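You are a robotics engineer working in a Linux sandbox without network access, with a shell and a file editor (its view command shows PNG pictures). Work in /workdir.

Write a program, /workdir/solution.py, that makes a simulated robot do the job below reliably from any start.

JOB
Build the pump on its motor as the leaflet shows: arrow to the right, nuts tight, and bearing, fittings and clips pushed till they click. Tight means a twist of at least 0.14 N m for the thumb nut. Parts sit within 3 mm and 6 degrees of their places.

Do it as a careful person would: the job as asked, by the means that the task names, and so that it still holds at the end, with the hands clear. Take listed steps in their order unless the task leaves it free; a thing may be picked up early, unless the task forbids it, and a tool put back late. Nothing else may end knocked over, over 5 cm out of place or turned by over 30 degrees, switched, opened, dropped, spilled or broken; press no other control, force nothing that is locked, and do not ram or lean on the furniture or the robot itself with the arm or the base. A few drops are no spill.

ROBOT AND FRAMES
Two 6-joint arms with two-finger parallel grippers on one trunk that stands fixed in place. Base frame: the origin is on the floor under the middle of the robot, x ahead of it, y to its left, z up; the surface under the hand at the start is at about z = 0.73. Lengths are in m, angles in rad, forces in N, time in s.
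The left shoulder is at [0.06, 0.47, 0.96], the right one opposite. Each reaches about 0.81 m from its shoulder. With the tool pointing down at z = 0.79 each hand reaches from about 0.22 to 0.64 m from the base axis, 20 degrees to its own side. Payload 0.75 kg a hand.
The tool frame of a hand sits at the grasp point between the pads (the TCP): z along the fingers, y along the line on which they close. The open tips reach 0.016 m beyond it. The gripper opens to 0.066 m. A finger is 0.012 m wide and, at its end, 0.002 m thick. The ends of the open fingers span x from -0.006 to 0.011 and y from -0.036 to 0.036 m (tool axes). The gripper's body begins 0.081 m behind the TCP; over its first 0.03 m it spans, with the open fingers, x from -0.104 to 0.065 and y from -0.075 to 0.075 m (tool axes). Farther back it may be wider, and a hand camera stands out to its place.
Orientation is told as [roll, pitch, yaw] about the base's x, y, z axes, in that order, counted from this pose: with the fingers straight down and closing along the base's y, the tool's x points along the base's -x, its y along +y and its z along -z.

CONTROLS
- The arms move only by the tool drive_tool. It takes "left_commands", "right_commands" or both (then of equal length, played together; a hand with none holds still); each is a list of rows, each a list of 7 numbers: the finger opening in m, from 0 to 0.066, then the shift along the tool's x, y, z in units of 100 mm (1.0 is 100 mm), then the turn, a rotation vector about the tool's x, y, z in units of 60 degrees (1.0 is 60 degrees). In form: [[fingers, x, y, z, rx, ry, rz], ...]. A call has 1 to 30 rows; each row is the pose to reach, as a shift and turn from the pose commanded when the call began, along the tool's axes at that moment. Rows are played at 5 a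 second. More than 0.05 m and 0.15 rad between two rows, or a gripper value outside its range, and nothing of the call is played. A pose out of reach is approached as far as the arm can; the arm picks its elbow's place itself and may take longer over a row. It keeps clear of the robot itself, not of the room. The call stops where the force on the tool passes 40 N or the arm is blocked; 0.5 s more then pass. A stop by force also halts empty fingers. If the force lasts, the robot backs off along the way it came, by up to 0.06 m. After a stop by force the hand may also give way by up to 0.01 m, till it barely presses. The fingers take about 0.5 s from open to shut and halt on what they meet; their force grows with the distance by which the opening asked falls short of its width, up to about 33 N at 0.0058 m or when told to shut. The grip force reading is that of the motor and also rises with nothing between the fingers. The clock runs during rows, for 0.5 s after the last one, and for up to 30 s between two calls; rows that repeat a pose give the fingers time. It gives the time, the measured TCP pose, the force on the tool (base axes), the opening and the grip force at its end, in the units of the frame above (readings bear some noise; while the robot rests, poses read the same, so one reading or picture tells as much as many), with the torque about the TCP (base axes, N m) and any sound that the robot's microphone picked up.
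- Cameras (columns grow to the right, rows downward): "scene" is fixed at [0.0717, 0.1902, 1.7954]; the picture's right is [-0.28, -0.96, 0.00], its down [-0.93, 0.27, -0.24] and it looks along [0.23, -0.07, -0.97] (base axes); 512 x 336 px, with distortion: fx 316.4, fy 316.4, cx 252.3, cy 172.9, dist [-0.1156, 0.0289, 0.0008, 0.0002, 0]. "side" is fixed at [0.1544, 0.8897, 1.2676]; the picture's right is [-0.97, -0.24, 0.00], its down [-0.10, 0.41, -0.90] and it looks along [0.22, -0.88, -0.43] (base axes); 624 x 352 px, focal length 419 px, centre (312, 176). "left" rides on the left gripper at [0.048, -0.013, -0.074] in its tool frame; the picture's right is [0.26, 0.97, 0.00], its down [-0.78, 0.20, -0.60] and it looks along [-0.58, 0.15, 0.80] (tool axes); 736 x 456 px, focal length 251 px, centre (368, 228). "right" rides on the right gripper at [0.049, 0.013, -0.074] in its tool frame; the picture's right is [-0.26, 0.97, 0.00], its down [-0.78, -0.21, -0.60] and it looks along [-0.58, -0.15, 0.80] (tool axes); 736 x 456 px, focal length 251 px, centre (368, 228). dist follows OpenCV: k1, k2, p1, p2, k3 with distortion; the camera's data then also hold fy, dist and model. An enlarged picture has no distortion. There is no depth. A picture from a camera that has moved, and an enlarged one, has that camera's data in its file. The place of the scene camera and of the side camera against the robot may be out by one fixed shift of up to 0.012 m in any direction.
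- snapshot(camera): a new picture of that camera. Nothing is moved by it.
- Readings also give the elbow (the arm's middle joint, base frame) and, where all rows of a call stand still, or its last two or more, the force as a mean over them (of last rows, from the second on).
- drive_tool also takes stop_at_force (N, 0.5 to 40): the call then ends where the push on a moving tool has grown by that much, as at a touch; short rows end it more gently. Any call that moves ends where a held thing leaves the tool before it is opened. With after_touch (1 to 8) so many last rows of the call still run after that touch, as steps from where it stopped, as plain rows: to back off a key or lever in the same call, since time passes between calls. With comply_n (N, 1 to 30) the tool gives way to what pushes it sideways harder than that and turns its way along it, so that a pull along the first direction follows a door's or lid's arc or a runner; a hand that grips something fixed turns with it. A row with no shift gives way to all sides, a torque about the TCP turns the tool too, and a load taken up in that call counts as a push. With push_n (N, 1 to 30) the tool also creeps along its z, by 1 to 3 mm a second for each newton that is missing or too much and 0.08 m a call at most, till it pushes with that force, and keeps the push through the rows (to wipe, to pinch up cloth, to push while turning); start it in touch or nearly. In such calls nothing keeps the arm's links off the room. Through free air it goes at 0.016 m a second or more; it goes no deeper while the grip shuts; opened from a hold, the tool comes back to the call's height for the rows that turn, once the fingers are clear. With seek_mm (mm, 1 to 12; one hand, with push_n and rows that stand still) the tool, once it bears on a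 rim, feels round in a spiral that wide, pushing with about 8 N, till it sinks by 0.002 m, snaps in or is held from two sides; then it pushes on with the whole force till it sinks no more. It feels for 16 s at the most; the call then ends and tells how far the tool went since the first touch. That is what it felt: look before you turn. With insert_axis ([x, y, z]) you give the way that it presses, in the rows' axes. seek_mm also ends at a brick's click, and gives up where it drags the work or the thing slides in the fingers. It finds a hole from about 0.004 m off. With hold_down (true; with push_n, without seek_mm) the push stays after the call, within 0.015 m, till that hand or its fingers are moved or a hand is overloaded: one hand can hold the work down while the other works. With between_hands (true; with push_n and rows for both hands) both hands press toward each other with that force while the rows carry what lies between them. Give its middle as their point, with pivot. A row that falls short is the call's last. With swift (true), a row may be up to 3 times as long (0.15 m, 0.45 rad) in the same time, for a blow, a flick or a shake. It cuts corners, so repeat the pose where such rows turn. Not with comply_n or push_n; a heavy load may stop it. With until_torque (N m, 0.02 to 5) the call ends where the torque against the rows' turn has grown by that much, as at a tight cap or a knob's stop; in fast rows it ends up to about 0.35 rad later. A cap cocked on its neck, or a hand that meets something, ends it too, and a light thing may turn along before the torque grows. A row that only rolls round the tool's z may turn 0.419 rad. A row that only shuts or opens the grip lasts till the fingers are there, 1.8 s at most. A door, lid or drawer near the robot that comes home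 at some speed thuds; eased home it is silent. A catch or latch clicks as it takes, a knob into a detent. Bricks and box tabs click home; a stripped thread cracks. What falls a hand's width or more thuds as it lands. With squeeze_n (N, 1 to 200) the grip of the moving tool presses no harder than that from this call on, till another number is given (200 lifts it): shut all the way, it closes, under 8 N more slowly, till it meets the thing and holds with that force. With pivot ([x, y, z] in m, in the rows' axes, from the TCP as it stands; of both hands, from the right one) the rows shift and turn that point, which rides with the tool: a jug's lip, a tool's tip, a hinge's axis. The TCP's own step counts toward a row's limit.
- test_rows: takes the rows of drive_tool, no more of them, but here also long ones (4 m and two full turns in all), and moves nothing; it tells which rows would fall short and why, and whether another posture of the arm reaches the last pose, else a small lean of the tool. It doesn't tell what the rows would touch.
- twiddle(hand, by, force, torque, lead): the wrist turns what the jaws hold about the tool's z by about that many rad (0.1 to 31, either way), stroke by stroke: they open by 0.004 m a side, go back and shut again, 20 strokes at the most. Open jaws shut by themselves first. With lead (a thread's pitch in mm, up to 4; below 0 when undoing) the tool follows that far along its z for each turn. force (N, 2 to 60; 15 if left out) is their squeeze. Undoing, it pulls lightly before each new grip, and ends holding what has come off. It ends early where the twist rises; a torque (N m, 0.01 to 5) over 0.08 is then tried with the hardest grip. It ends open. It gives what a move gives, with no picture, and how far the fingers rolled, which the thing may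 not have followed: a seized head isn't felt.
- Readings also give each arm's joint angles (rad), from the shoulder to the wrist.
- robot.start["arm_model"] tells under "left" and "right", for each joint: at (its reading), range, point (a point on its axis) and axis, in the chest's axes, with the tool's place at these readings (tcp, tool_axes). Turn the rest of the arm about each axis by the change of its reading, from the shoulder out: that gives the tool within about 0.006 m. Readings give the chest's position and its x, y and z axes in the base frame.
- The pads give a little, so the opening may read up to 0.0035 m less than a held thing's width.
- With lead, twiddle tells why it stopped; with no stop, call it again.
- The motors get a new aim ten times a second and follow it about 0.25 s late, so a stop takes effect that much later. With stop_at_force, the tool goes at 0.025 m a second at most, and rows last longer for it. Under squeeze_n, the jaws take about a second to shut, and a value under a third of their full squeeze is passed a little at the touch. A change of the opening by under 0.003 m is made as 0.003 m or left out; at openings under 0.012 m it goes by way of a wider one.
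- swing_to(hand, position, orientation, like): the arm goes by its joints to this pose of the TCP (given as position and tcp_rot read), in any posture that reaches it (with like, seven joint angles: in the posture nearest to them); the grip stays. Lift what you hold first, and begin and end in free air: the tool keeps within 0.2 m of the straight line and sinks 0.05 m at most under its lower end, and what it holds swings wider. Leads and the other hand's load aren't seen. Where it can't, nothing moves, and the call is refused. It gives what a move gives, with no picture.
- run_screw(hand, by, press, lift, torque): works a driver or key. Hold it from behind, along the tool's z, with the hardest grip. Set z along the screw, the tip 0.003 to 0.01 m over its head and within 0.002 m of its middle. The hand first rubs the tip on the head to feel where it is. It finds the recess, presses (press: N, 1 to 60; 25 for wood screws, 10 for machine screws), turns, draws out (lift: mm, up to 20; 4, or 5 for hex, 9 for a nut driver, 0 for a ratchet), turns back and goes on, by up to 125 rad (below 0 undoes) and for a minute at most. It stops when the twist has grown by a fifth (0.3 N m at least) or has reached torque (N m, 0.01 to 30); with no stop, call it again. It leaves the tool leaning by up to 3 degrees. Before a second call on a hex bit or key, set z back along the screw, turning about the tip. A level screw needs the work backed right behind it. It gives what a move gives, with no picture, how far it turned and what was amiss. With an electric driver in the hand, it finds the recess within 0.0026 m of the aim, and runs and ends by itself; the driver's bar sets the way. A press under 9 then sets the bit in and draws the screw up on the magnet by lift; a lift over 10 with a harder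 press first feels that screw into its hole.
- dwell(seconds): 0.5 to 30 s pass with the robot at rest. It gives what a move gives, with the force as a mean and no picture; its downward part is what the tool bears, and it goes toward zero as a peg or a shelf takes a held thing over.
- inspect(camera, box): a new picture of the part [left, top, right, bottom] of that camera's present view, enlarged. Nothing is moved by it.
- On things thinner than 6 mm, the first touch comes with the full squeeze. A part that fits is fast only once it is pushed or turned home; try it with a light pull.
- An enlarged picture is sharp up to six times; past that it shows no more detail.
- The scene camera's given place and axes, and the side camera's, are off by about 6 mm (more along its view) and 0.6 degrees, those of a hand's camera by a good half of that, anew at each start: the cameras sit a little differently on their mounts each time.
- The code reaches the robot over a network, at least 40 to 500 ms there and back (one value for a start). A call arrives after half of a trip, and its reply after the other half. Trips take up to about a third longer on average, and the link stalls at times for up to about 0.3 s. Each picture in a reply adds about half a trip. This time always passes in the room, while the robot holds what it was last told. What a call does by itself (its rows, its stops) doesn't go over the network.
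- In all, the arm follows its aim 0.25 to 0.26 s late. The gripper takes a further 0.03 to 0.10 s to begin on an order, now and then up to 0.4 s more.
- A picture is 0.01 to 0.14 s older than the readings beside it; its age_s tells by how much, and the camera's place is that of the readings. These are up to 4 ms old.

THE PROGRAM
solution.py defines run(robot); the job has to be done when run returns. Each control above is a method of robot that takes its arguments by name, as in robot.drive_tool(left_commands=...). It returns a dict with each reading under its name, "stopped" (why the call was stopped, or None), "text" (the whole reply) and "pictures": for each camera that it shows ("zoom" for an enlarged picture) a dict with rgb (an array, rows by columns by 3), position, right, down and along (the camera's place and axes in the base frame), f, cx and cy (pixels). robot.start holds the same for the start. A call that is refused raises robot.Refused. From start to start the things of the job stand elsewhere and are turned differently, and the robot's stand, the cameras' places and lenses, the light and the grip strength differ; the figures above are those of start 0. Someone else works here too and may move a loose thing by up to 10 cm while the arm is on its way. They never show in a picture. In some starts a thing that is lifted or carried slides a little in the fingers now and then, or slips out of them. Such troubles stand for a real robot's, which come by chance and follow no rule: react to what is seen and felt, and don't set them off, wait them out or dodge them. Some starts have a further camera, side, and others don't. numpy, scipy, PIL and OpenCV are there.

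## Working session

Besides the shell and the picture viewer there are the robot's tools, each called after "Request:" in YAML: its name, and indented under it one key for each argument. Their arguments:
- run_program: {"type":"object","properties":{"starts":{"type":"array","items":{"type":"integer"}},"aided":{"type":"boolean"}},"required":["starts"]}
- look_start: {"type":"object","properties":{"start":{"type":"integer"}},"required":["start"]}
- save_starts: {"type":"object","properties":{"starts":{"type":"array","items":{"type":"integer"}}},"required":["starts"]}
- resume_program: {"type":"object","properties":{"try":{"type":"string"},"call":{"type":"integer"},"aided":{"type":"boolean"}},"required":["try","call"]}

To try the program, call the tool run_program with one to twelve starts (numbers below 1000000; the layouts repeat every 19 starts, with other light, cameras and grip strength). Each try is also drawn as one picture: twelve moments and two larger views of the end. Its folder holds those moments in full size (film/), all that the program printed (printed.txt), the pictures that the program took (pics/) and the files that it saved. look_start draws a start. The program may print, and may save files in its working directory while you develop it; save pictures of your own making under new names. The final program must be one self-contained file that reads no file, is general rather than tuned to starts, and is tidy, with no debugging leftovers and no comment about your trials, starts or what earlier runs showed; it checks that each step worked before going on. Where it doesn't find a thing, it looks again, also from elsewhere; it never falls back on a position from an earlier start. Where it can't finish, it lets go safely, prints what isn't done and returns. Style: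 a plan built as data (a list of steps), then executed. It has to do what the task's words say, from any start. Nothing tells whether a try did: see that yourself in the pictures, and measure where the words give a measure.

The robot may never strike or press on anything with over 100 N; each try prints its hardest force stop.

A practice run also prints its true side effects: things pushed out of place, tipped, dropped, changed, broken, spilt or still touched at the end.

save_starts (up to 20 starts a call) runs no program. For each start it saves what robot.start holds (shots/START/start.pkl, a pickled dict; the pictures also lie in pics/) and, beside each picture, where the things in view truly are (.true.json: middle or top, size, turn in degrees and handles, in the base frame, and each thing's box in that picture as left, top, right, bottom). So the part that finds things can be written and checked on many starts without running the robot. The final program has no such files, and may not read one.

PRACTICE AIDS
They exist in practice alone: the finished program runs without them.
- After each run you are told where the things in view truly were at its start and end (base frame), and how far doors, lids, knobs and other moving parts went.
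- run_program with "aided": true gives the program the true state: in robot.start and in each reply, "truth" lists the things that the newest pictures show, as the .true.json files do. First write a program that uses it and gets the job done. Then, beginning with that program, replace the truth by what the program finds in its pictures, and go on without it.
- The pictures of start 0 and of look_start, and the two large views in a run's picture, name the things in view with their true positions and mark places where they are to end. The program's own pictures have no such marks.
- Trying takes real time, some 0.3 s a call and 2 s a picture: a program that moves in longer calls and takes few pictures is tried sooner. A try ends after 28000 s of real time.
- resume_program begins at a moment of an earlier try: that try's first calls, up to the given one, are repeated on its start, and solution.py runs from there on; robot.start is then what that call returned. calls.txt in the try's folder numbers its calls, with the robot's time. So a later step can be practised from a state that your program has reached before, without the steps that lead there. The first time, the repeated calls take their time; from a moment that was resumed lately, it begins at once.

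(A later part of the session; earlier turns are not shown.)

```bash
cd /workdir; cat src/g_arm.py src/h_sight.py
```

```text
# ---------------------------------------------------------------- moving an arm

FRICTION_BAND = np.array([4.5, 2.0, 7.0, 2.5, 3.0, 6.5]) * 1e-3
REST_SCATTER = np.array([1.5, 2.0, 2.0, 3.0, 3.0, 3.0]) * 1e-3
STIFFNESS = np.array([88.0, 220.0, 220.0, 55.0, 100.0, 45.0])
ROW_SHIFT, ROW_TURN = 0.045, 0.135


class Friction:
    """A Kalman filter over what keeps the joints short of their aims: the offset of the commanded pose,
    a drifting rest, each joint's friction, the shoulder's friction under load, and weights that sag."""

    COMMAND, DRIFT, BAND, LOAD = slice(0, 6), slice(6, 12), slice(12, 19), 22

    def __init__(self, linkage, joints):
        self.linkage = linkage
        self.state = np.concatenate([np.zeros(12), FRICTION_BAND, [0.27, 0.5, 0.76, 0.05, 0]])
        self.cov = np.diag([*[0] * 6, *REST_SCATTER, *0.2 * FRICTION_BAND, 0.05, 0.2, 0.2, 0.06, 0]) ** 2
        self.bounds = np.outer((0.4, 1.7), self.state[self.BAND])
        self.lose_command(joints)

    def reset(self, index, value, deviation):
        self.state[index], self.cov[index], self.cov[:, index] = value, 0, 0
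        index = np.arange(len(self.state))[index]
        self.cov[index, index] = np.square(deviation)

    def lose_command(self, joints):
        self.anchor = self.linkage.forward(joints)[0][:3, 3]
        self.reset(self.COMMAND, 0, [0.006] * 3 + [0.015] * 3)

    def doubt(self):
        """Makes the next rest count for more."""
        self.cov[self.DRIFT, self.DRIFT] += np.diag(1.3 * REST_SCATTER) ** 2

    def bear(self, mass):
        self.reset(self.LOAD, mass, 0.5 * mass)

    def rows(self, joints, way):
        tool, points, axes = self.linkage.forward(joints)
        weights = 9.81 * np.array([(np.cross(place - points, Z) * axes).sum(axis=1) * (np.arange(6) < last)
                                   for place, last in ((points[2], 2), (points[4], 3), (tool[:3, 3], 6))]).T
        weights /= STIFFNESS[:, None]
        lever = np.eye(6)
        lever[:3, 3:] = -cross_matrix(tool[:3, 3] - self.anchor)
        command = np.linalg.pinv(self.linkage.jacobian(joints), 0.005) @ lever
        loaded = way * np.eye(6)[1] * abs(weights[1] @ (0.8, 1.0, 0.5 + self.state[self.LOAD]))
        return np.column_stack([-command, np.eye(6), np.eye(6) * way, loaded, weights, weights[:, 2]])

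    def offset(self, joints, way=0):
        return self.rows(joints, way) @ self.state

    def learn(self, joints, miss, travel, way, distance):
        """Takes in a rest: `travel` is how far each joint has gone since it last turned round."""
        self.cov[self.DRIFT, self.DRIFT] += np.diag(REST_SCATTER * min(0.2 + 2 * distance, 1)) ** 2
        sliding = (np.abs(way) == 1) & (travel * way > 0.002)
        rows = self.rows(joints, np.where(np.abs(travel) > 0.002, np.sign(travel), way))
        doubt = rows @ self.cov @ rows.T + np.diag(REST_SCATTER ** 2 * np.where(sliding, 1, 4))
        miss = miss - rows @ self.state
        gain = self.cov @ rows.T @ np.linalg.inv(doubt)
        self.state += gain @ miss
        self.cov -= gain @ rows @ self.cov
        self.state[self.BAND] = np.clip(self.state[self.BAND], *self.bounds)


class Errors:
    """A Kalman filter over what the readings miss: each arm's joint offsets, play and tool mount, and
    the motor's pose."""

    PLAY = np.array([2.5, 1.5, 1.5, 2.0, 2.0, 2.0]) * 1e-3
    MOTOR = slice(36, 42)

    def __init__(self):
        arm = [0.015, 0.007, 0.007, 0.06, 0.06, 0.06, *self.PLAY, *[0.001] * 3, *[0.005] * 3]
        self.cov = np.diag(arm + arm + [0.1, 0.1, 0.001, 0.002, 0.002, 0.04]) ** 2
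        self.state, self.motor_guess = np.zeros(42), shift(0.45, 0, MOTOR_FOOT)

    def block(self, side, k):
        first = 18 * HANDS.index(side) + 6 * k
        return slice(first, first + 6)

    def joints(self, side):
        return self.state[self.block(side, 0)] + self.state[self.block(side, 1)]

    def mount(self, side):
        return moved(np.eye(4), self.state[self.block(side, 2)])

    def motor(self):
        return moved(self.motor_guess, self.state[self.MOTOR])

    def loosen(self, side, travel):
        """After a move the play seen before it says less."""
        play, kept = self.block(side, 1), 0.9 * np.exp(-np.abs(travel) / 0.06)
        self.state[play] *= kept
        self.cov[play] *= kept[:, None]
        self.cov[:, play] *= kept
        self.cov[play, play] += np.diag((1 - kept ** 2) * self.PLAY ** 2)

    def slope(self, arm, point, on_motor):
        """How each error would seem to move a thing at that point, as the arm's camera sees it."""
        tool, slope, lever = arm.tool(), np.zeros((6, 42)), np.eye(6)
        lever[:3, 3:] = -cross_matrix(point - tool[:3, 3])
        slope[:, self.block(arm.side, 0)] = slope[:, self.block(arm.side, 1)] = arm.linkage.jacobian(arm.posture())
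        slope[:, self.block(arm.side, 2)] = np.kron(np.eye(2), tool[:3, :3])
        slope = -lever @ slope
        if on_motor:
            slope[:, self.MOTOR] = np.eye(6)
            slope[:3, 39:] = -cross_matrix(point - self.motor()[:3, 3])
        return slope

    def update(self, slope, prior_cov, step, cov):
        """Takes in a fit that moved by `step` from its prior and left the covariance `cov`."""
        gain = self.cov @ slope.T @ np.linalg.inv(prior_cov)
        change = gain @ step
        self.state += change
        self.cov += np.diag((0.04 * change) ** 2) - gain @ (prior_cov - cov) @ gain.T


class Arm:
    """One arm, driven by its joints. `errors` holds what sight has shown to be wrong in its readings."""

    def __init__(self, robot, side, errors):
        self.robot, self.side, self.errors = robot, side, errors
        self.linkage = Linkage(robot.start["arm_model"][side], robot.start["chest position"])
        self.outward, self.clicks, self.jaws = np.sign(self.linkage.shoulder[1]), 0, WIDEST
        self.read(robot.start)
        self.friction = Friction(self.linkage, self.joints)
        self.aim = self.joints + self.friction.offset(self.joints)
        self.picture = View(robot.start["pictures"][side])
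        self.camera = inv(self.linkage.forward(self.joints)[0]) @ self.picture.pose
        self.held = None

    def read(self, reply):
        def get(name):
            return reply[f"{self.side}_{name}"]
        self.joints, self.opening = np.array(get("joint angles"))[JOINTS], get("opening")
        self.force = np.array(reply.get(f"{self.side}_mean force") or get("wrist_force"))
        self.torque, self.reply = np.array(get("torque")), reply
        self.clicks += "snap" in str(reply.get("heard"))

    def posture(self):
        return self.joints + self.errors.joints(self.side)

    def tool_at(self, posture):
        return self.linkage.forward(posture)[0] @ self.errors.mount(self.side)

    def tool(self):
        return self.tool_at(self.posture())

    def posture_for(self, tool):
        return self.linkage.solve(tool @ inv(self.errors.mount(self.side)))

    def send(self, aims, jaws=None, **options):
        """Plays the joint aims, one a row; tells why the robot stopped, if it did."""
        jaws = np.broadcast_to(self.jaws if jaws is None else jaws, len(aims))
        before = self.joints
        for first in range(0, len(aims), 30):
            origin = inv(self.linkage.forward(self.aim)[0])
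            steps = [origin @ self.linkage.forward(aim)[0] for aim in aims[first:first + 30]]
            rows = [[float(v) for v in (width, *step[:3, 3] * 10, *rotvec(step) / (60 * DEG))]
                    for width, step in zip(jaws[first:], steps)]
            self.read(self.robot.drive_tool(**{f"{self.side}_commands": rows}, **options))
            self.aim, self.jaws = aims[first + len(rows) - 1], rows[-1][0]
            if self.reply["stopped"]:
                self.lose_aim()
                break
        self.errors.loosen(self.side, self.joints - before)
        return self.reply["stopped"]

    def lose_aim(self):
        """After a stop the robot aims at about where the arm is."""
        self.friction.lose_command(self.joints)
        self.aim = self.joints + self.friction.offset(self.joints)

    def spaced(self, aims):
        """The aims, with rows put between those that lie too far apart."""
        rows = [self.aim]
        for aim in aims:
            start, count = rows[-1], 0
            while True:
                count += 1
                part = [start + (aim - start) * k / count for k in range(count + 1)]
                poses = [self.linkage.forward(q)[0] for q in part]
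                steps = [gap(b, a) for a, b in zip(poses, poses[1:])]
                if all(norm(s[:3]) < ROW_SHIFT and norm(s[3:]) < ROW_TURN for s in steps):
                    break
            rows += part[1:]
        return rows[1:]

    def follow(self, postures, free=True, settle=3, **options):
        """Goes through the postures, each joint led by its friction, and comes to rest at the last."""
        if np.isnan(postures).any():
            raise Setback("out of reach")
        before, shown = self.joints, self.errors.joints(self.side)
        goals = np.array(postures) - shown
        aims, way, turned = [], np.zeros(6), before
        for step, goal in zip(np.diff([before, *goals], axis=0), goals):
            turned = np.where(way * step < 0, goal - step, turned)
            way = np.clip(np.where(way * step < 0, 0, way) + step / 0.001, -1, 1)
            aims.append(goal + self.friction.offset(goal, way))
        rows = self.spaced(aims + aims[-1:] * settle + [goals[-1] + self.friction.offset(goals[-1])])
        stopped = self.send(rows, **options)
        trace_move(self, goals[-1], before, way)
        if free and not stopped:
            self.friction.learn(self.joints, aims[-1] - self.joints, self.joints - turned, way,
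                                norm(self.joints - before))
        return stopped

    def line(self, start, end, pace):
        """Postures on the straight way between two tool poses, `pace` metres apart."""
        step = gap(end, start)
        count = int(np.ceil(max(norm(step[:3]), 0.2 * norm(step[3:]), 1e-9) / pace))
        postures = self.posture_for(np.array([blend(start, end, (k + 1) / count) for k in range(count)]))
        if np.isnan(postures).any():
            raise Setback("out of reach")
        return postures

    def glide(self, tool, pace=0.008, **options):
        return self.follow(self.line(self.tool(), tool, pace), **options)

    def press(self, force, point, tool=None, shares=(0.4, 0.7, 1, 1, 1), **options):
        """Leans on a point with that force: each joint aims beyond its place by what the force bends it back."""
        posture = self.posture() if tool is None else self.posture_for(tool)
        if np.isnan(posture).any():
            raise Setback("out of reach")
        moment = np.cross(point - self.tool_at(posture)[:3, 3], force)
        bend = self.linkage.jacobian(posture).T @ np.append(force, moment) / STIFFNESS
        rest = posture - self.errors.joints(self.side)
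        aims = [rest + share * bend + self.friction.offset(rest, np.clip(share * bend / 0.003, -1, 1))
                for share in shares]
        return self.send(self.spaced(aims), **options)

    def ease(self):
        """Takes any push off the hand, where it stands."""
        rest = self.joints + self.friction.offset(self.joints)
        if np.abs(rest - self.aim).max() > 0.008:
            self.send(self.spaced([(rest + self.aim) / 2, rest, rest]))

    def grip(self, width, **options):
        return self.send([self.aim] * 3, np.clip(width, 0, WIDEST), **options)

    def look(self, points=None, margin=0.01, most=5.0):
        """A picture of the hand's camera, enlarged round the points; its pose is in the tool's frame."""
        if points is None:
            return View(self.robot.snapshot(camera=self.side)["pictures"][self.side], self.camera)
        pixels, depth = self.picture.placed(self.tool() @ self.camera).project(points)
        size = self.picture.size
        pad = (margin * self.picture.f / depth)[:, None]
        low, high = np.clip((pixels - pad).min(axis=0), 0, size), np.clip((pixels + pad).max(axis=0), 0, size)
        half = size / 2 * np.clip(((high - low) / size).max(), 1 / most, 1)
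        middle = np.clip((low + high) / 2, half, size - half)
        window = [int(round(v)) for v in (*(middle - half), *(middle + half))]
        return View(self.robot.inspect(camera=self.side, box=window)["pictures"]["zoom"], self.camera)
# ---------------------------------------------------------------- seeing

PARKED = {"left": (0.28, 0.47, 1.06), "right": (0.28, -0.47, 1.06)}
GOOD_FIT = 0.38


def leaning(yaw, lean):
    """The tool's axes when its camera's side, lowered by `lean`, faces away from the direction `yaw`."""
    return rot(yaw * Z) @ rot(-lean * Y) @ FINGERS_DOWN


def tilts(angle):
    return [np.zeros(3), *(s * angle * axis for axis in (X, Y, Z) for s in (-1, 1))]


class Eyes:
    """Fits the models to the hand cameras' pictures and keeps the arms' errors up to date."""

    def __init__(self, errors):
        self.errors, self.built = errors, {}
        self.rebuild()

    def rebuild(self):
        """Makes the pump's model anew from the motor and the parts that are on it."""
        self.tower = Shape().add(MOTOR_BODY)
        for part in self.built.values():
            self.tower.add(part.kind.shape, part.pose)
        self.pump = Shape().add(self.tower).add(MOTOR_PLATE)
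        self.pump_cloud = np.vstack([MOTOR_CLOUD, *(apply(p.pose, p.kind.cloud) for p in self.built.values())])

    def blockers(self, arm, with_held=True):
        shape = fingers(arm.opening)
        if arm.held and with_held:
            shape.add(arm.held.kind.shape, arm.held.pose)
        return Shape().add(shape, arm.tool(), edges=False)

    def find_fingers(self, arm):
        """Sets the camera's place against the fingers from a picture of them."""
        for width in (0.044, 0.036, 0.052):
            arm.grip(width)
            arm.grip(width)
            view = arm.look(apply(arm.tool(), [TIP - 0.012 * Z + s * width / 2 * Y for s in (-1, 1)]), 0.012)
            cov = spread((0.003, 0.003, 0.006), 0.4 * DEG, view.pose, -view.pose[:3, 3])
            guesses = [moved(np.eye(4), depth * view.pose[:3, 2]) for depth in (0, -0.005, 0.005, -0.01, 0.01)]
            fit = locate(fingers(arm.opening), [view], guesses, cov, 0.008, tries=6, prior=np.eye(4))
            note("fingers", fit)
            if fit.support > 0.45:
                arm.camera = inv(fit.pose) @ arm.camera
                return
        raise Setback(f"the {arm.side} camera doesn't show its fingers")

    def sight(self, arm, view, shape, prior, own_cov=None, guesses=None, reach=None, blockers=None):
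        """The fit of a model near its prior pose. Without a covariance of its own it stands on the motor."""
        tool = arm.tool()
        view = view.placed(tool @ view.pose)
        slope = self.errors.slope(arm, prior[:3, 3], own_cov is None)
        cov = slope @ self.errors.cov @ slope.T + spread(0.0003, 0.1 * DEG) + (0 if own_cov is None else own_cov)
        blockers = blockers or self.blockers(arm)
        reach = reach or 3 * np.sqrt(np.trace(cov[:3, :3]) / 3) + 0.001
        fit = locate(shape, [view], guesses or [prior], cov, reach, blockers, prior=prior)
        fit.good = fit.support > GOOD_FIT and fit.surprise < 6
        if fit.good:
            self.errors.update(slope, cov, gap(fit.pose, prior), fit.cov)
            fit.seen = arm.tool() @ inv(tool) @ fit.pose
        note("sight", fit)
        return fit

    def see_pump(self, arm, view=None, rough=False, blockers=None, guide=None):
        """Fits the pump, or only the part of it that is named as the guide."""
        motor, shape = self.errors.motor(), self.pump
        if guide:
            shape = Shape().add(shape, edges=False).add(self.built[guide].kind.shape, self.built[guide].pose)
        view = view or arm.look(apply(motor, shape.vertices()), 0.04 if rough else 0.008)
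        guesses = [moved(motor, (0, 0, 0, *tilt)) for tilt in tilts(4 * DEG)] if rough else None
        return self.sight(arm, view, shape, motor, None, guesses, 0.05 if rough else None, blockers)

    def pump_top(self, arm, kind, pose):
        """A picture of a part, whose pose is in the motor's frame, and of the pump beside it."""
        level = min(apply(pose, kind.vertices)[:, 2].min(), STUD_TOP - 0.012)
        plate = [(*np.multiply(c, MM), level + z) for c in corners(29) for z in (-0.012, 0.005)]
        return arm.look(apply(self.errors.motor(), np.vstack([plate, apply(pose, kind.vertices)])), 0.003)

    def list_part(self, name, part):
        """Puts a part into the pump's model, or with None takes it out."""
        self.built = {key: p for key, p in {**self.built, name: part}.items() if p}
        self.rebuild()

    def see_built(self, arm, name, guide=None):
        """Where a listed part lies in the motor's frame, if it is seen near its place."""
        part = self.built[name]
        kind, view = part.kind, self.pump_top(arm, part.kind, part.pose)
        self.list_part(name, None)
        self.see_pump(arm, view, False, self.blockers(arm).add(kind.shape, self.errors.motor() @ part.pose), guide)
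        motor = self.errors.motor()
        cov = spread((0.001, 0.001, 0.003), 2 * DEG, motor @ part.pose)
        fit = self.sight(arm, view, kind.shape, motor @ part.pose, cov, blockers=self.blockers(arm).add(self.pump, motor))
        self.list_part(name, part)
        return kind.twin(inv(self.errors.motor()) @ fit.seen, part.pose) if fit.good and fit.support > 0.48 else None

    def see_load(self, arm, view=None):
        """Finds how the held part sits in the fingers: it may have slid along its axis or swung between the pads.
        Tells whether it could be made out."""
        held = arm.held
        if arm.opening < 0.6 * held.width:
            raise Setback(f"the {held.kind.name} isn't in the fingers")
        view = view or arm.look(apply(arm.tool() @ held.pose, held.kind.vertices), 0.006)
        blockers = fingers(arm.opening).add(self.pump, inv(arm.tool()) @ self.errors.motor(), edges=False)
        fresh = held.anchor is None
        prior = held.pose if fresh else held.anchor
        for looseness, swings in ((1, [0]), (3, [0, -12, 12, -25, 25, -40, 40])):
            guesses = [shift(*TIP) @ turn(swing * DEG * Y) @ shift(*-TIP) @ held.pose for swing in swings]
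            across = 0.0008 if fresh else 0.00025
            cov = looseness ** 2 * (spread((across, across, 0.001), 0, prior)
                                    + spread(0, DEG * np.array([0.8, 3.0, 0.8]), lever=prior[:3, 3] - TIP))
            fit = locate(held.kind.shape, [view], guesses, cov, 0.003 * looseness, blockers, prior=prior)
            note("load", fit)
            if fit.support > GOOD_FIT:
                held.pose = fit.pose
                if fresh or fit.surprise * looseness > 3:
                    held.anchor = fit.pose
                return True
        return False

    def spot_motor(self, arm):
        """Searches a wide picture for the motor; tells where it seems to stand, or None."""
        view = arm.look()
        view = view.placed(arm.tool() @ view.pose)
        guesses = [shift(x, y, MOTOR_FOOT) for x in (0.35, 0.43, 0.51, 0.59) for y in np.arange(-0.32, 0.33, 0.08)]
        guesses = [g for g in guesses if view.holds(view.project(g[:3, 3] + 0.05 * Z)[0], 30)]
        cov = spread((0.06, 0.06, 0.02), 4 * DEG)
        fit = locate(MOTOR, [view], guesses, cov, 0.05, self.blockers(arm), tries=8, cell=2, reaches=(8, 5, 3))
        note("spot", fit)
        return fit.pose if fit.support > GOOD_FIT else None
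```

```bash
cd /workdir; cat src/i_bench.py src/j_route.py
```

```text
# ---------------------------------------------------------------- what is on the table

CELL = 0.0015
PALM_MARGIN = 0.005
SAME_POSE = np.repeat([0.012, 15 * DEG], 3)
GRID = np.stack(np.meshgrid(np.arange(0.15, 0.82, CELL), np.arange(-0.72, 0.72, CELL), [TABLE + 0.008],
                            indexing="ij"), axis=-1)[:, :, 0]


class Tints:
    """A wide picture's brightness and tint, each against that of the wooden table."""

    def __init__(self, view, blockers):
        self.view, self.blockers = view, blockers
        logs = np.log(cv2.GaussianBlur(view.rgb.astype(np.float32), (0, 0), 0.8) + 6)
        self.image = logs @ np.array([[0, 1, 0], [1, -1, 0], [0, -1, 1]], np.float32).T
        pixels, depth = view.project(GRID[::8, ::8].reshape(-1, 3))
        table = sample(self.image, pixels[None])[0][view.holds(pixels) & (depth > 0.05)]
        table = table[table[:, 0] > np.quantile(table[:, 0], 0.9) - 0.9]
        warmth = table[:, 1] - table[:, 2]
        self.wood = np.median(table[warmth > np.quantile(warmth, 0.85) - 0.15], axis=0)
        self.image -= self.wood

    def at(self, points):
        """The tints at the points (rows by columns), how unlike wood they are, and which are in the picture."""
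        pixels, depth = self.view.project(points)
        tints = sample(self.image, pixels)
        return tints, np.hypot(tints[..., 1] / 0.1, tints[..., 2] / 0.15), self.view.holds(pixels) & (depth > 0.05)

    def hidden(self, points, blockers=None, grown=0.003):
        return (blockers or self.blockers).hides(points, self.view.pose[:3, 3], grown)


class Bench:
    """The loose things and the obstacles, as they were last seen."""

    def __init__(self, eyes):
        self.eyes, self.things, self.shunned, self.nearest = eyes, [], [], 0.35
        self.furnish(Shape())

    @contextlib.contextmanager
    def attempt(self, tool):
        """A pose of the tool at which something goes wrong is shunned from then on."""
        self.shunned.append(tool)
        yield
        self.shunned.pop()

    def furnish(self, leaflet):
        self.furniture = Shape().add(BASE_PLATE).add(leaflet)
        self.furniture_cloud = self.furniture.cloud(0.012)

    def fixed(self):
        return Shape().add(self.eyes.pump, self.eyes.errors.motor(), edges=False).add(self.furniture)

    def obstacles(self, without=None):
        """Points on the pump and on the loose things."""
        return np.vstack([apply(self.eyes.errors.motor(), self.eyes.pump_cloud),
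                          *(apply(t.pose, t.kind.cloud) for t in self.things if t is not without)])

    def clearance(self, arm, tool, opening, obstacles, load=None):
        """How far the hand, its load and the forearm stay from everything, less a margin for bulky things."""
        grip = fingers(opening)
        if load:
            grip.add(load.kind.shape, load.pose, edges=False)
        local, bulky = apply(inv(tool), obstacles), apply(inv(tool), self.furniture_cloud)
        local = np.vstack([local[np.abs(local + 0.1 * Z).max(axis=1) < 0.2], bulky[np.abs(bulky).max(axis=1) < 0.26]])
        tips, palm = apply(tool, grip.vertices()), apply(tool, PALM.vertices())
        wrist = apply(tool, arm.linkage.wrist_in_tool)
        along, offsets = unit(arm.linkage.shoulder - wrist), obstacles[::3] - wrist
        offsets -= np.maximum(offsets @ along, 0)[:, None] * along
        return min(grip.clearance(local[np.abs(local).max(axis=1) < 0.11]), PALM.clearance(local) - PALM_MARGIN,
                   tips[:, 2].min() - TABLE + 0.003, palm[:, 2].min() - TABLE - PALM_MARGIN,
                   self.furniture.clearance(np.vstack([tips, palm])) - PALM_MARGIN,
                   np.linalg.norm(offsets, axis=1).min() - 0.045)

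    def ground(self, point):
        """The height of what a thing at that place rests on."""
        if np.all(np.abs(apply(inv(self.eyes.errors.motor()), point)[:2]) < (0.055, 0.062)):
            return MOTOR_FOOT + 0.008
        holders = [t for t in self.things if t.kind is HOLDER and norm((t.middle() - point)[:2]) > 0.015]
        return TABLE + 0.0085 * any(np.abs(apply(inv(t.pose), point)[:2]).max() < 0.052 for t in holders)

    def see(self, arm, thing, doubt=0.004):
        """Looks closely at a loose thing and corrects its pose."""
        kind = thing.kind
        view = arm.look(apply(thing.pose, kind.vertices), 0.004 + 2 * doubt)
        prior = kind.settled(thing.pose, self.ground(thing.middle()))
        blockers = self.eyes.blockers(arm).add(self.fixed())
        for height, tilt in ((0.0005, 0.3 * DEG), (0.005, 8 * DEG)):
            cov = spread((doubt, doubt, height), (tilt, tilt, 5 * DEG), lever=prior[:3, 3] - thing.middle())
            fit = self.eyes.sight(arm, view, kind.shape, prior, cov, blockers=blockers)
            if fit.good:
                reverse = kind.is_reversed(fit.pose, fit.traces[0].view, blockers)
                thing.pose = fit.seen @ kind.mark.reverse if reverse else fit.seen
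                self.enter(thing)
                if reverse:
                    raise Setback(f"the {kind.name} lies the other way round")
                return
        self.things = [other for other in self.things if other is not thing]
        raise Setback(f"the {kind.name} isn't where it was")

    def glance(self, arm):
        view = arm.look()
        return Tints(view.placed(arm.tool() @ view.pose), self.eyes.blockers(arm).add(self.fixed()))

    def find_leaflet(self, glances):
        """Places the leaflet where the pictures show paper inside its lower edges and none outside."""
        def rim(inset):
            half = LEAFLET_HALF - inset
            return np.array([y * Y + inset * LEAFLET_SLOPE for y in np.linspace(-half, half, 16)]
                            + [s * half * Y + d * LEAFLET_SLOPE for s in (-1, 1) for d in np.linspace(0.01, 0.12, 8)])
        centre, step = np.array([*self.eyes.errors.motor()[:2, 3] + (0.21, 0), 0]), np.array([0.012, 0.02, 4 * DEG])
        papers, signs = [], np.repeat([1, -1], 32)
        for glance in glances:
            rows, columns = np.mgrid[:glance.view.size[1]:2, :glance.view.size[0]:2]
            rays = glance.view.rays(np.column_stack([columns.ravel(), rows.ravel()]))
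            hidden = glance.hidden(glance.view.pose[:3, 3] + 0.3 * unit(rays)).reshape(rows.shape)
            tints = glance.image[::2, ::2]
            paper = np.clip(1.5 - np.linalg.norm(tints[..., 1:] - GREY, axis=2) / 0.12, -1, 1)
            papers.append((np.minimum(paper, np.clip(3 * tints[..., 0] + 1, -1, 1)) * ~hidden).astype(np.float32))
        for span, inset in ((9, 0.009), (5, 0.003)):
            points = np.vstack([rim(inset), rim(-inset)])
            places = centre + step * np.array(list(itertools.product(range(-span, span + 1), repeat=3)))
            poses = [frame(rot(yaw * Z), (x, y, TABLE)) for x, y, yaw in places]
            world, scores = np.array([apply(pose, points) for pose in poses]), 0
            for glance, paper in zip(glances, papers):
                pixels, depth = glance.view.project(world)
                scores += (sample(paper, pixels / 2) * (glance.view.holds(pixels) & (depth > 0.05))) @ signs
            centre, step = places[np.argmax(scores)], step / 4
        log("leaflet", centre * (1000, 1000, 57.3), scores.max())
        self.furnish(Shape().add(LEAFLET, poses[np.argmax(scores)]))

    def strike(self, glance):
        """Strikes out the things that are gone from a wide picture."""
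        for thing in list(self.things):
            points = apply(thing.pose, thing.kind.cloud)[::3]
            _, odd, shown = (values[0] for values in glance.at(points[None]))
            shown &= ~glance.hidden(points)
            if shown.mean() > 0.7 and (odd[shown] > 0.45).mean() < 0.3:
                log("gone", thing.kind.name, thing.middle() * 1000)
                self.things.remove(thing)

    def unexplained(self, arm, glance, region):
        """Where a wide picture shows something new: unlike wood, or on a grey plate unlike both wood and grey."""
        tints, odd, shown = glance.at(GRID)
        motor, grey = self.eyes.errors.motor(), HOLDER.tints[0]
        fixed = self.eyes.blockers(arm).add(self.eyes.tower, motor, edges=False)
        known, plates = Shape().add(self.furniture), Shape().add(MOTOR_PLATE, motor)
        for thing in self.things:
            if thing.sure:
                (plates if thing.kind is HOLDER else known).add(thing.kind.shape, thing.pose, edges=False)
        share = np.clip(tints[..., 1:] @ grey / (grey @ grey), 0, 1.2)
        vivid = np.linalg.norm(tints[..., 1:] - share[..., None] * grey, axis=2) > 0.2
        marked = shown & (odd > 0.62) & region
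        for shape, grown, masked in ((fixed, 0.003, True), (known, 0.007, True), (plates, 0.006, ~vivid)):
            asked = marked & masked
            marked[asked] = ~glance.hidden(GRID[asked], shape, grown)
        marked = cv2.morphologyEx(marked.astype(np.uint8), cv2.MORPH_CLOSE, np.ones((3, 3)))
        return cv2.morphologyEx(marked, cv2.MORPH_OPEN, np.ones((3, 3)))

    def scan(self, arm, around=None, radius=0.45):
        """Brings the list of things up to date from a wide picture. A patch that fits nothing may be two things."""
        glance = self.glance(arm)
        self.strike(glance)
        around = glance.view.pose[:3, 3] if around is None else around
        tints, odd, _ = glance.at(GRID)
        marked = self.unexplained(arm, glance, np.linalg.norm(GRID[..., :2] - around[:2], axis=2) < radius + 0.1)
        keep_scan(glance, marked)
        count, labels, stats, _ = cv2.connectedComponentsWithStats(marked)

        def explain(cells):
            place = GRID[cells].mean(axis=0)
            covered = any(norm((t.middle() - place)[:2]) < 0.6 * t.kind.radius for t in self.things
                          if t.sure and t.kind is not HOLDER)
            if covered or norm((place - around)[:2]) > radius:
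                return True
            tint = np.average(tints[cells][:, 1:], axis=0, weights=np.minimum(odd[cells], 3) ** 2)
            return self.identify(arm, glance.view, place, ConvexHull(GRID[cells][:, :2]).volume, tint)
        for k in np.argsort(-stats[:, 4]):
            area, blob = stats[k, 4] * CELL ** 2, labels == k
            if k and area > 60e-6 and stats[k, 2:4].max() * CELL < 0.17 and not explain(blob) and area > 400e-6:
                offsets = GRID - GRID[blob].mean(axis=0)
                half = offsets @ np.linalg.svd(offsets[blob], full_matrices=False)[2][0] > 0
                explain(blob & half)
                explain(blob & ~half)

    def identify(self, arm, wide, place, area, tint):
        """Fits the kinds of like tint and size to an enlarged picture of a patch, and lists the best if it is good."""
        def cover(kind, rest):
            pixels = wide.project(apply(shift(*place[:2], ground) @ rest, kind.vertices))[0]
            return ConvexHull(wide.on_plane(pixels, GRID[0, 0, 2])[:, :2]).volume
        ground = self.ground(place)
        place = wide.on_plane(wide.project(place)[0], place[2] + ground - TABLE)
        options = [(kind, rest, 0.96 ** rank) for kind in KINDS for rank, rest in enumerate(kind.rests)
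                   if kind.resembles(tint) and 0.2 < area / cover(kind, rest) < 2.8]
        log("patch", place * 1000, round(area * 1e6), tint, [k.name for k, *_ in options])
        if not options:
            return False
        view = arm.look(place[None], 2 * max(kind.radius for kind, *_ in options))
        view = view.placed(arm.tool() @ view.pose)
        blockers, fits = self.eyes.blockers(arm).add(self.fixed()), []
        for kind, rest, usual in options:
            guesses = [shift(*place[:2], ground) @ yaw @ rest for yaw in kind.yaws(rest)]
            cov = spread((0.015, 0.015, 0.004), (1.5 * DEG, 1.5 * DEG, 15 * DEG))
            fit = locate(kind.shape, [view], guesses, cov, 0.006 + 0.4 * kind.radius, blockers, reaches=(12, 6, 3))
            whole = Trace(kind.shape, fit.pose, view, border=-400)
            fit.kind, fit.merit = kind, usual * fit.merit * min(1, 0.25 + fit.count / max(len(whole.points), 1))
            fits.append(fit)
        best = max(fits, key=lambda fit: fit.merit)
        log("    ", [(f.kind.name, round(f.merit, 2)) for f in fits])
        note(best.kind.name.replace(" ", "_"), best)
        if best.merit < 0.48:
            return False
        kind = best.kind
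        thing = Thing(kind, best.pose @ kind.mark.reverse if kind.is_reversed(best.pose, view, blockers) else best.pose)
        thing.sure = best.merit > 0.62
        for other in self.things:
            if other.kind is kind and np.all(np.abs(gap(kind.twin(thing.pose, other.pose), other.pose)) < SAME_POSE):
                thing, other.sure = other, True
        self.enter(thing)
        return True

    def enter(self, thing):
        """Lists a thing in place of whatever was thought to lie just there."""
        def overlaps(other):
            apart = norm((other.middle() - thing.middle())[:2])
            stacked = (other.kind is HOLDER) != (thing.kind is HOLDER)
            return other is thing or apart < 0.5 * (other.kind.radius + thing.kind.radius) and not stacked
        self.things = [other for other in self.things if not overlaps(other)] + [thing]
# ---------------------------------------------------------------- choosing grasps and ways

RELAY_COST = 2.0
HEADROOM, RUNG = 0.015, 0.02
CARRY_LEVEL, LEVELS = TABLE + 0.04, (0.79, 0.85, 0.925, 1.0, 1.06)
RELAY_SPOTS = [(0.29, 0.0), (0.25, 0.1), (0.25, -0.1), (0.36, 0.28), (0.36, -0.28)]


def penalty(value, good, bad):
    """Nothing from `good` on, one at `bad`, and endless beyond it."""
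    share = np.maximum((good - value) / (good - bad), 0)
    return np.where(share <= 1, share ** 2, np.inf)


def discomfort(arm, tools):
    """How ill each tool pose suits the arm; endless where it can't take it."""
    angles, limits = arm.posture_for(tools), arm.linkage.limits
    room = (np.minimum(angles - limits[:, 0], limits[:, 1] - angles) * (1, 4, 4, 1, 1.5, 1)).min(axis=-1)
    return (2 * penalty(arm.linkage.slack(tools), 0.04, 0.005) + penalty(room, 0.45, 0.12)
            + penalty(angles[..., 4], 0.6, 0.25) + np.nan_to_num(0.2 * angles[..., 3] ** 2 + 0.02 * angles[..., 5] ** 2))


def cheapest(costs):
    return tuple(int(k) for k in np.unravel_index(costs.argmin(), costs.shape))


def raised(pose, height):
    return shift(z=height) @ pose


def within_reach(arm, tool):
    """The pose, drawn level toward the shoulder if the arm needs that."""
    for _ in range(60):
        if arm.linkage.slack(tool) > 0.015:
            break
        tool = moved(tool, unit((arm.linkage.shoulder - tool[:3, 3]) * (1, 1, 0)) * 0.01)
    return tool


class Place:
    """Placements of a part, each with its symmetric twins, and what every arm's grasps cost at them."""

    def __init__(self, bench, arms, kind, poses, lift, play, things=None, grasps=None, final=False, daring=0.0):
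        self.bench, self.arms, self.grasps, self.play, self.things = bench, arms, grasps or kind.grasps, play, things
        self.approach = [*(lift * k / 3 for k in (1, 2, 3)), *(lift + 0.025 * k * Z for k in (1, 2, 3, 4))]
        self.daring = daring
        self.poses, self.clouds = np.array(poses)[:, None] @ spins(kind.folds), {}
        self.tools = self.poses[None] @ np.array([inv(grasp.pose) for grasp in self.grasps])[:, None, None]
        usable = self.tools[..., 2, 2] < 0.05
        tools = self.tools[usable]
        widths = np.broadcast_to(np.array([g.width + play for g in self.grasps])[:, None, None], usable.shape)[usable]
        lowest = (tools[:, 2, 3] - TABLE + (tools[:, 2, :3] @ PALM.vertices().T).min(axis=1) - PALM_MARGIN,
                  tools[:, 2, 3] - TABLE + (tools[:, 2, :3] @ fingers(0).vertices().T).min(axis=1)
                  - widths / 2 * np.abs(tools[:, 2, 1]))
        lean = np.arctan2(-tools[:, 2, 0], -tools[:, 2, 2])
        cost = (penalty(lowest[0], 0.02, 0.002) + penalty(lowest[1], 0.003, 0.001) + (lean - 0.35) ** 2
                + tools[:, 2, 1] ** 2 + 15 * final * np.maximum(np.abs(lean) - 0.73, 0) ** 2)
        for bad in bench.shunned:
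            cost += 1.5 * ((np.linalg.norm(tools[:, :3, 3] - bad[:3, 3], axis=1) < 0.02)
                           & ((tools[:, :3, :3] * bad[:3, :3]).sum(axis=(1, 2)) > 2.8))
        usable[usable], tools, cost = np.isfinite(cost), tools[np.isfinite(cost)], cost[np.isfinite(cost)]
        self.cost = np.full((len(arms), *usable.shape), np.inf)
        for costs, arm in zip(self.cost, arms):
            costs[usable] = cost + np.maximum(discomfort(arm, tools), 0.5 * discomfort(arm, shift(*lift) @ tools))
        if final:
            self.cost += np.array([grasp.clumsy for grasp in self.grasps])[:, None, None]
        self.best, self.checked = self.cost.min(axis=3), set()

    def twin(self, stance):
        return int(self.cost[stance].argmin())

    def confirm(self, stance):
        """Adds the cost of nearby obstacles to the best twin of (arm, grasp, placement); true if that was known."""
        (a, g, m), s = stance, self.twin(stance)
        if (*stance, s) in self.checked:
            return True
        without = self.things[m] if self.things else None
        if without not in self.clouds:
            self.clouds[without] = self.bench.obstacles(without)
        width, room = self.grasps[g].width, np.inf
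        for offset, play in [(0 * Z, -0.002), *((offset, self.play) for offset in (0 * Z, *self.approach))]:
            if room > -self.daring:
                room = min(room, self.bench.clearance(self.arms[a], moved(self.tools[g, m, s], offset),
                                                      min(width + play, WIDEST), self.clouds[without]))
        self.cost[a, g, m, s] += (2 + 2000 * self.daring) * penalty(room, 0.005, 0.0003 - self.daring)
        self.best[stance] = self.cost[stance].min()
        self.checked.add((*stance, s))
        return False

    def describe(self, stance):
        """The stance's arm, grasp and pose of the part."""
        return self.arms[stance[0]], self.grasps[stance[1]], self.poses[stance[2], self.twin(stance)]

    def choice(self):
        """The cheapest stance of all, if there is one."""
        while np.isfinite(self.best.min()):
            stance = cheapest(self.best + np.array([grasp.cost for grasp in self.grasps])[:, None])
            if self.confirm(stance):
                return self.describe(stance)
        return None


class Leg:
    """One carry: which arm takes which thing by which grasp, and where it rests it if it can't go to its seat."""

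    def __init__(self, arm, grasp, pose, thing, rest=None, cost=0.0, daring=0.0):
        self.arm, self.grasp, self.pick, self.thing = arm, grasp, pose @ inv(grasp.pose), thing
        self.rest, self.cost, self.daring = rest, cost, daring


def first_leg(source, seat, relays=None):
    """The first carry of the cheapest way from the source to the seat, with up to two rests on the table."""
    grip = np.array([grasp.cost for grasp in source.grasps])[:, None]
    while True:
        onward = [seat.best + grip]
        for _ in range(2 if relays else 0):
            resting = (relays.best + onward[-1].min(axis=2, keepdims=True)).min(axis=(0, 1)) + RELAY_COST
            onward.append(relays.best + resting + grip)
        totals = [source.best + costs.min(axis=2, keepdims=True) for costs in onward]
        rests = int(np.argmin([total.min() for total in totals]))
        if not np.isfinite(totals[rests].min()):
            return None
        stances = [(source, cheapest(totals[rests]))]
        for left in range(rests, -1, -1):
            a, g, _ = stances[-1][1]
            m = int(onward[left][a, g].argmin())
            stances.append((relays if left else seat, (a, g, m)))
            if left:
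                stances.append((relays, (*cheapest(relays.best[..., m] + onward[left - 1].min(axis=2)), m)))
        if all([place.confirm(stance) for place, stance in stances]):
            (_, start), (_, end) = stances[:2]
            return Leg(*source.describe(start), source.things[start[2]], relays.describe(end)[2] if rests else None,
                       totals[rests].min())


def relay_poses(bench, kind):
    """Resting poses on free spots of the table, no nearer to its edge than things were found."""
    spots = GRID[54:300:7, 220:-220:7, :2].reshape(-1, 2)
    spots = spots[spots[:, 0] > bench.nearest + 0.02]
    room = cKDTree(bench.obstacles()[:, :2]).query(spots)[0] - kind.radius
    costs = [np.linalg.norm(spots - wanted, axis=1) + 0.2 * penalty(room, 0.05, 0.008) for wanted in RELAY_SPOTS]
    return [shift(*spots[cost.argmin()], TABLE) @ yaw @ rest
            for cost in costs for rest in kind.rests for yaw in kind.yaws(rest)]


class Way:
    """Finds a hand's way to a pose: straight up, across over whatever lies between, and straight down."""

    def __init__(self, bench, arm):
        self.bench, self.arm, self.obstacles = bench, arm, bench.obstacles()
        hand = fingers(arm.opening).add(PALM)
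        self.hand = (hand.add(arm.held.kind.shape, arm.held.pose) if arm.held else hand).vertices()

    def probe(self, posture):
        arm, tool = self.arm, self.arm.tool_at(posture)
        return posture, apply(tool, self.hand), self.bench.clearance(arm, tool, arm.opening, self.obstacles, arm.held)

    def room(self, postures):
        def between(a, b):
            stride, least = np.linalg.norm(a[1] - b[1], axis=1).max(), min(a[2], b[2])
            if stride < 0.008 or least < 0 or a[2] + b[2] - stride > 2 * HEADROOM:
                return least
            middle = self.probe((a[0] + b[0]) / 2)
            return min(between(a, middle), between(middle, b))
        probes = [self.probe(posture) for posture in postures]
        return min(between(a, b) for a, b in zip(probes, probes[1:]))

    def lowest(self, tool):
        return apply(tool, self.hand)[:, 2].min()

    def climbs(self, goal):
        """The postures from either end up to the lowest level at which the way across is free."""
        arm, ways = self.arm, []
        tools, ends = (arm.tool(), goal), [arm.posture(), arm.posture_for(goal)]
        if np.isnan(ends).any():
            raise Setback("out of reach")
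        tightest = np.clip([self.probe(end)[2] for end in ends], (-1, 0), HEADROOM)
        least = max(self.lowest(tool) for tool in tools) if arm.held else 0
        for level in (least, *(level for level in LEVELS if level > least)):
            rises = [level - self.lowest(tool) for tool in tools]
            tops = [within_reach(arm, raised(tool, rise)) if rise > 0 else tool for tool, rise in zip(tools, rises)]
            try:
                up, down = ([end, *arm.line(tool, top, RUNG)] for end, tool, top in zip(ends, tools, tops))
            except Setback:
                continue
            spare = [self.room(part) - min(room, 0.5 * room) + 0.001 for part, room in zip((up, down), tightest)]
            ways.append((min(*spare, 0.5 * (self.room([up[-1], down[-1]]) - HEADROOM)), up, down))
            if ways[-1][0] >= 0:
                break
        spare, up, down = max(ways, key=lambda way: way[0], default=(-1, None, None))
        if spare < -0.005:
            raise Setback(f"no free way for the {arm.side} arm")
        return up, down

    def low(self, up, down):
        """The way across in short steps, sunk as near to the table as the things on it allow."""
        def depth(shaft):
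            return len(list(itertools.takewhile(
                lambda posture: np.isfinite(posture).all() and self.probe(posture)[2] > HEADROOM, shaft[1:])))
        arm, level = self.arm, self.lowest(self.arm.tool_at(up[-1]))
        stride = np.linalg.norm(self.probe(up[-1])[1] - self.probe(down[-1])[1], axis=1).max()
        shafts = [[top, *(arm.posture_for(raised(arm.tool_at(top), rung - self.lowest(arm.tool_at(top))))
                          for rung in np.arange(level - RUNG, CARRY_LEVEL - RUNG / 2, -RUNG))]
                  for top in np.linspace(up[-1], down[-1], int(1.2 * stride / RUNG) + 2)[1:-1]]
        shafts = [up[::-1], *shafts, down[::-1]]
        depths = [depth(shaft) for shaft in shafts]
        rungs = [len(up) - 1, *(min(depths[max(k - 1, 0):k + 3]) for k in range(len(shafts) - 1)), len(down) - 1]
        return [shaft[k] for shaft, a, b in zip(shafts, rungs, rungs[1:])
                for k in np.linspace(a, b, abs(b - a) + 1).round().astype(int)]


def travel(bench, arm, goal):
    """Takes the hand to the pose; with a load it goes slowly and low, so that what slips doesn't fall far."""
    way = Way(bench, arm)
    up, down = way.climbs(goal)
    if arm.follow(way.low(up, down) if arm.held else [*up[1:], up[-1], down[-1], *down[::-1]]):
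        raise Setback(f"the {arm.side} arm was stopped on its way")
```

```bash
cd /workdir; cat src/k_work.py src/n_plan.py
```

```text
# ---------------------------------------------------------------- looking round, picking up and putting down

PICK_PLAY, RELEASE_PLAY = 0.010, 0.005
HOVER, DARING = 0.06, 0.005
MOTOR_LOOKS = [(0, 0.45, 0.3), (0.6, 0.4, 0.24), (-0.6, 0.4, 0.24), (0, 0.75, 0.23), (1.2, 0.2, 0.24), (0, 0.45, 0.22)]
TABLE_LOOKS = [(0.42, 0.1, 0.3), (0.3, 0.12, 0), (0.3, 0.2, -0.3), (0.3, 0.42, 0), (0.42, 0.42, 0.3)]


class Workshop:
    """The two arms, their eyes and the table, with the moves that all steps share."""

    def __init__(self, robot):
        self.robot, self.errors = robot, Errors()
        self.arms = [Arm(robot, side, self.errors) for side in HANDS]
        self.eyes = Eyes(self.errors)
        self.bench = Bench(self.eyes)
        self.chance = np.random.default_rng(0)

    def parked(self, arm):
        return norm(arm.tool()[:3, 3] - PARKED[arm.side]) < 0.04

    def park(self, arm):
        if not self.parked(arm):
            travel(self.bench, arm, frame(FINGERS_DOWN, PARKED[arm.side]))

    def go(self, arm, tool):
        self.park(self.arms[arm is self.arms[0]])
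        travel(self.bench, arm, within_reach(arm, tool))

    def look_at(self, arm, point, yaw=0.0, lean=0.45, distance=0.22):
        """Brings the hand's camera to bear on the point, turned by `yaw` from the way the shoulder sees it."""
        axes = leaning(heading(point - arm.linkage.shoulder) + yaw * arm.outward, lean)
        ray = axes @ arm.camera[:3, :3] @ unit([0, -0.42, 1])
        self.go(arm, frame(axes, point - ray * distance - axes @ arm.camera[:3, 3]))

    def calibrate(self):
        """Finds the fingers, the motor and the leaflet, and with them the errors of both arms."""
        for arm in self.arms:
            self.park(arm)
            self.eyes.find_fingers(arm)
            arm.grip(WIDEST)
        for arm, y in itertools.product(self.arms, (0.05, 0.16, -0.04)):
            self.go(arm, frame(FINGERS_DOWN, (0.37, y * arm.outward, 1.06)))
            found = self.eyes.spot_motor(arm)
            if found is not None:
                break
        else:
            raise Setback("the motor can't be found")
        self.errors.motor_guess = shift(*found[:2, 3], MOTOR_FOOT)
        glances = []
        for arm in self.arms:
            good = 0
            for look in MOTOR_LOOKS * 2:
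                if good < len(MOTOR_LOOKS):
                    self.look_at(arm, apply(self.errors.motor(), 0.08 * Z), *look)
                    good += self.eyes.see_pump(arm, rough=good < 2).good
            if good < 3:
                raise Setback(f"the {arm.side} camera can't make out the motor")
            for y in (-0.05, 0.15):
                self.go(arm, frame(leaning(-0.26 * arm.outward, 0.7), (0.44, found[1, 3] + y * arm.outward, 1.04)))
                glances.append(self.bench.glance(arm))
        self.bench.find_leaflet(glances)

    def survey(self, wanted=None):
        """Looks over the table, from other places each time, or just till it finds a thing of the wanted kind."""
        for arm in sorted(self.arms, key=lambda arm: abs(arm.tool()[1, 3])):
            for x, y, lean in TABLE_LOOKS:
                stray = self.chance.uniform(-1, 1, 3) * (0.06, 0.1, 0.5) * (wanted is not None)
                self.go(arm, frame(leaning(stray[2] - 0.26 * arm.outward, lean),
                                   (x + stray[0], y * arm.outward + stray[1], 1.04)))
                self.bench.scan(arm)
                if any(thing.kind is wanted for thing in self.bench.things):
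                    return
        if wanted is None:
            self.bench.nearest = min([self.bench.nearest, *(thing.middle()[0] for thing in self.bench.things)])

    def choose(self, kind, seats, lift):
        """The next carry for a part of this kind on its way to one of the seats."""
        if not any(thing.kind is kind for thing in self.bench.things):
            self.survey(kind)
        things = [thing for thing in self.bench.things if thing.kind is kind]
        if not things:
            for thing in self.bench.things:
                thing.sure = False
            raise Impasse(f"no {kind.name} can be found")
        poses = [kind.settled(thing.pose, self.bench.ground(thing.middle())) for thing in things]
        source = Place(self.bench, self.arms, kind, poses, HOVER * Z, PICK_PLAY, things)
        seat = Place(self.bench, self.arms, kind, seats, lift, RELEASE_PLAY, final=True)
        leg = first_leg(source, seat)
        if leg is None or leg.cost > RELAY_COST:
            relays = Place(self.bench, self.arms, kind, relay_poses(self.bench, kind), HOVER * Z, PICK_PLAY)
            leg = first_leg(source, seat, relays)
        leg = leg or self.makeshift(things[0], poses[0])
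        log("LEG", kind.name, leg.arm.side, round(leg.grasp.lean / DEG), leg.rest is None or leg.rest[:3, 2:].T,
            round(leg.cost, 2), leg.thing.middle() * 1000, leg.daring)
        return leg

    def makeshift(self, thing, pose):
        """A way to get an ill-placed thing out at all, though the hand may brush what is beside it."""
        choice = Place(self.bench, self.arms, thing.kind, [pose], HOVER * Z, PICK_PLAY, [thing],
                       thing.kind.makeshifts, daring=DARING).choice()
        if choice is None:
            self.bench.things.remove(thing)
            raise Impasse(f"there is no way to take the {thing.kind.name}")
        return Leg(*choice, thing, daring=DARING)

    def reach_round(self, leg):
        """Brings the open fingers round the thing; gives how far it is off their middle."""
        arm, thing, kind = leg.arm, leg.thing, leg.thing.kind
        hold = inv(kind.settled(thing.pose, self.bench.ground(thing.middle()))) @ leg.pick
        self.go(arm, raised(leg.pick, HOVER))
        arm.grip(leg.grasp.width + PICK_PLAY)
        self.bench.scan(arm, around=thing.middle(), radius=0.15)
        if thing not in self.bench.things:
            raise Setback(f"the {kind.name} has been moved")
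        self.bench.see(arm, thing)
        if self.bench.clearance(arm, thing.pose @ hold, arm.opening, self.bench.obstacles(thing)) < -0.002 - leg.daring:
            raise Setback(f"something is in the way of the {kind.name}")
        for height in (0.025, 0, 0, 0):
            if arm.glide(raised(thing.pose @ hold, height)):
                raise Setback(f"the hand was stopped on its way to the {kind.name}")
            self.bench.see(arm, thing, 0.002)
            miss = apply(inv(arm.tool()) @ thing.pose @ hold, TIP) - TIP
            log("   miss", miss * 1000)
            if np.all(np.abs(miss) < (0.0015, 0.002, 0.0012)) or not height and norm(miss) > 0.012:
                break
        if np.any(np.abs(miss) > 0.004):
            raise Setback(f"the fingers don't get round the {kind.name}")
        return miss[1] + leg.grasp.tip[1]

    def pick(self, leg):
        arm, thing, kind = leg.arm, leg.thing, leg.thing.kind
        with self.bench.attempt(leg.pick):
            aside = self.reach_round(leg)
        pose = kind.twin(inv(arm.tool()) @ thing.pose, leg.grasp.pose)
        arm.grip(leg.grasp.width - kind.squash if kind.squash else 0)
        log("   grip", arm.opening, arm.reply[arm.side + "_finger_force"])
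        self.bench.things.remove(thing)
        arm.held = Thing(kind, shift(y=-aside) @ pose, leg.grasp.width)
        arm.friction.bear(kind.mass)
        arm.glide(raised(arm.tool(), 0.04))
        if not self.eyes.see_load(arm):
            raise Setback(f"the {kind.name} can't be made out in the fingers")
        log("   held", gap(arm.held.pose, pose) * KK, gap(arm.held.pose, leg.grasp.pose) * KK)

    def let_go(self, arm, play=RELEASE_PLAY):
        arm.grip(arm.held.width + play)
        held, arm.held = arm.held, None
        arm.friction.bear(0)
        return Thing(held.kind, arm.tool() @ held.pose)

    def put_down(self, arm, pose):
        self.go(arm, raised(pose @ inv(arm.held.pose), 0.03))
        self.eyes.see_load(arm)
        arm.glide(raised(pose @ inv(arm.held.pose), -0.0005), 0.005, free=False)
        self.bench.enter(self.let_go(arm, PICK_PLAY))
        arm.glide(raised(arm.tool(), HOVER))

    def holder(self):
        return next((arm for arm in self.arms if arm.held), None)

    def stance(self, arm, poses, lift, play):
        """The best of the poses for the held part, turned as suits the hand; None if none will do."""
        choice = Place(self.bench, [arm], arm.held.kind, poses, lift, play, grasps=[arm.held],
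                       daring=0.0018).choice()
        return None if choice is None else choice[2]

    def set_aside(self, arm):
        pose = self.stance(arm, relay_poses(self.bench, arm.held.kind), HOVER * Z, PICK_PLAY)
        if pose is None:
            raise Setback(f"the {arm.held.kind.name} can't be put down")
        self.put_down(arm, pose)

    def fetch(self, kind, seats, lift):
        """Gets a part into a hand in a grasp that suits a seat on the motor; gives that hand and that seat."""
        for _ in range(5):
            if not self.holder():
                leg = self.choose(kind, self.errors.motor() @ seats, lift)
                self.pick(leg)
                if leg.rest is not None:
                    self.put_down(leg.arm, leg.rest)
                    continue
            arm = self.holder()
            pose = self.stance(arm, self.errors.motor() @ seats, lift, RELEASE_PLAY)
            if pose is not None:
                return arm, inv(self.errors.motor()) @ pose
            self.set_aside(arm)
        raise Setback(f"the {kind.name} doesn't come to hand the right way")

    def regain(self):
        """After a setback: takes any push off the hands, and looks below one that has lost its part."""
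        for arm in self.arms:
            arm.ease()
            if arm.held and arm.opening < 0.6 * arm.held.width:
                self.let_go(arm)
                self.look_at(arm, np.append(arm.tool()[:2, 3], TABLE), lean=0.1, distance=0.33)
                self.bench.scan(arm)

    def persist(self, action, remedy=None, patience=10):
        """Repeats the action till it goes through."""
        last = None
        while patience > 0:
            try:
                if last:
                    (remedy or self.regain)()
                return action()
            except (Setback, self.robot.Refused) as trouble:
                last, patience = trouble, patience - getattr(trouble, "weight", 1)
                setback(self, trouble)
        raise Setback(str(last))

    def stand_down(self):
        """Puts down what a hand still holds and takes both hands out of the way."""
        if self.holder():
            self.set_aside(self.holder())
        for arm in self.arms:
            self.park(arm)
# ---------------------------------------------------------------- the plan

CARTRIDGES = [Step(f"cartridge {k + 1}", CARTRIDGE, Pressing, "valve plate", (*bore, 4), 8, 0.9)
              for k, bore in enumerate(BORES[[0, 1, 3, 2]])]
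NUTS = [Step(f"thumb nut {k + 1}", NUT, Turning, None, (*STUDS[stud], 158), 9, 0.8)
        for k, stud in enumerate((0, 2, 1, 3))]

# A step that comes up a second time goes over a part that its neighbours may have loosened.
PLAN = [
    Step("bearing", BEARING, Clicking, None, (0, 0, 90), 11, 0.8),
    Step("bearing housing", HOUSING, Joint, None, (0, 0, 90), 77, 1.1),
    Step("diaphragm", DIAPHRAGM, Draping, None, (0, 0, 105), 55, 1.1),
    Step("valve plate", VALVE_PLATE, Joint, None, (0, 0, 116), 51, 1.1),
    *CARTRIDGES,
    *CARTRIDGES[:-1],
    Step("cover", COVER, Joint, None, (0, 0, 128), 39, 1.1, rot(-90 * DEG * Z)),
    *NUTS,
    *NUTS,
    *(Step(f"fitting {k + 1}", FITTING, Clicking, "cover", (30 * s, 0, 15), 10, 0.7, align(Z, s * X), (0, 30))
      for k, s in enumerate((1, -1))),
    *(Step(f"clip {k + 1}", CLIP, Clicking, "cover", (40 * s, 0, 6), 13, 0.5, rot(90 * DEG * Z))
      for k, s in enumerate((1, -1))),
]


def run(robot):
    shop, waiting = Workshop(robot), list(PLAN)
    try:
        shop.persist(shop.calibrate)
        shop.persist(shop.survey)
        while waiting:
            joint = waiting[0].joint(shop, waiting[0])
            shop.persist(joint.work, joint.recover)
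            print(f"Fitted: {waiting.pop(0).name}")
    except Setback as trouble:
        print(f"Stopped, as {trouble}. Not done: {', '.join(step.name for step in waiting)}")
    try:
        shop.persist(shop.stand_down, patience=3)
    except Setback as trouble:
        print(f"The hands aren't clear, as {trouble}")
```

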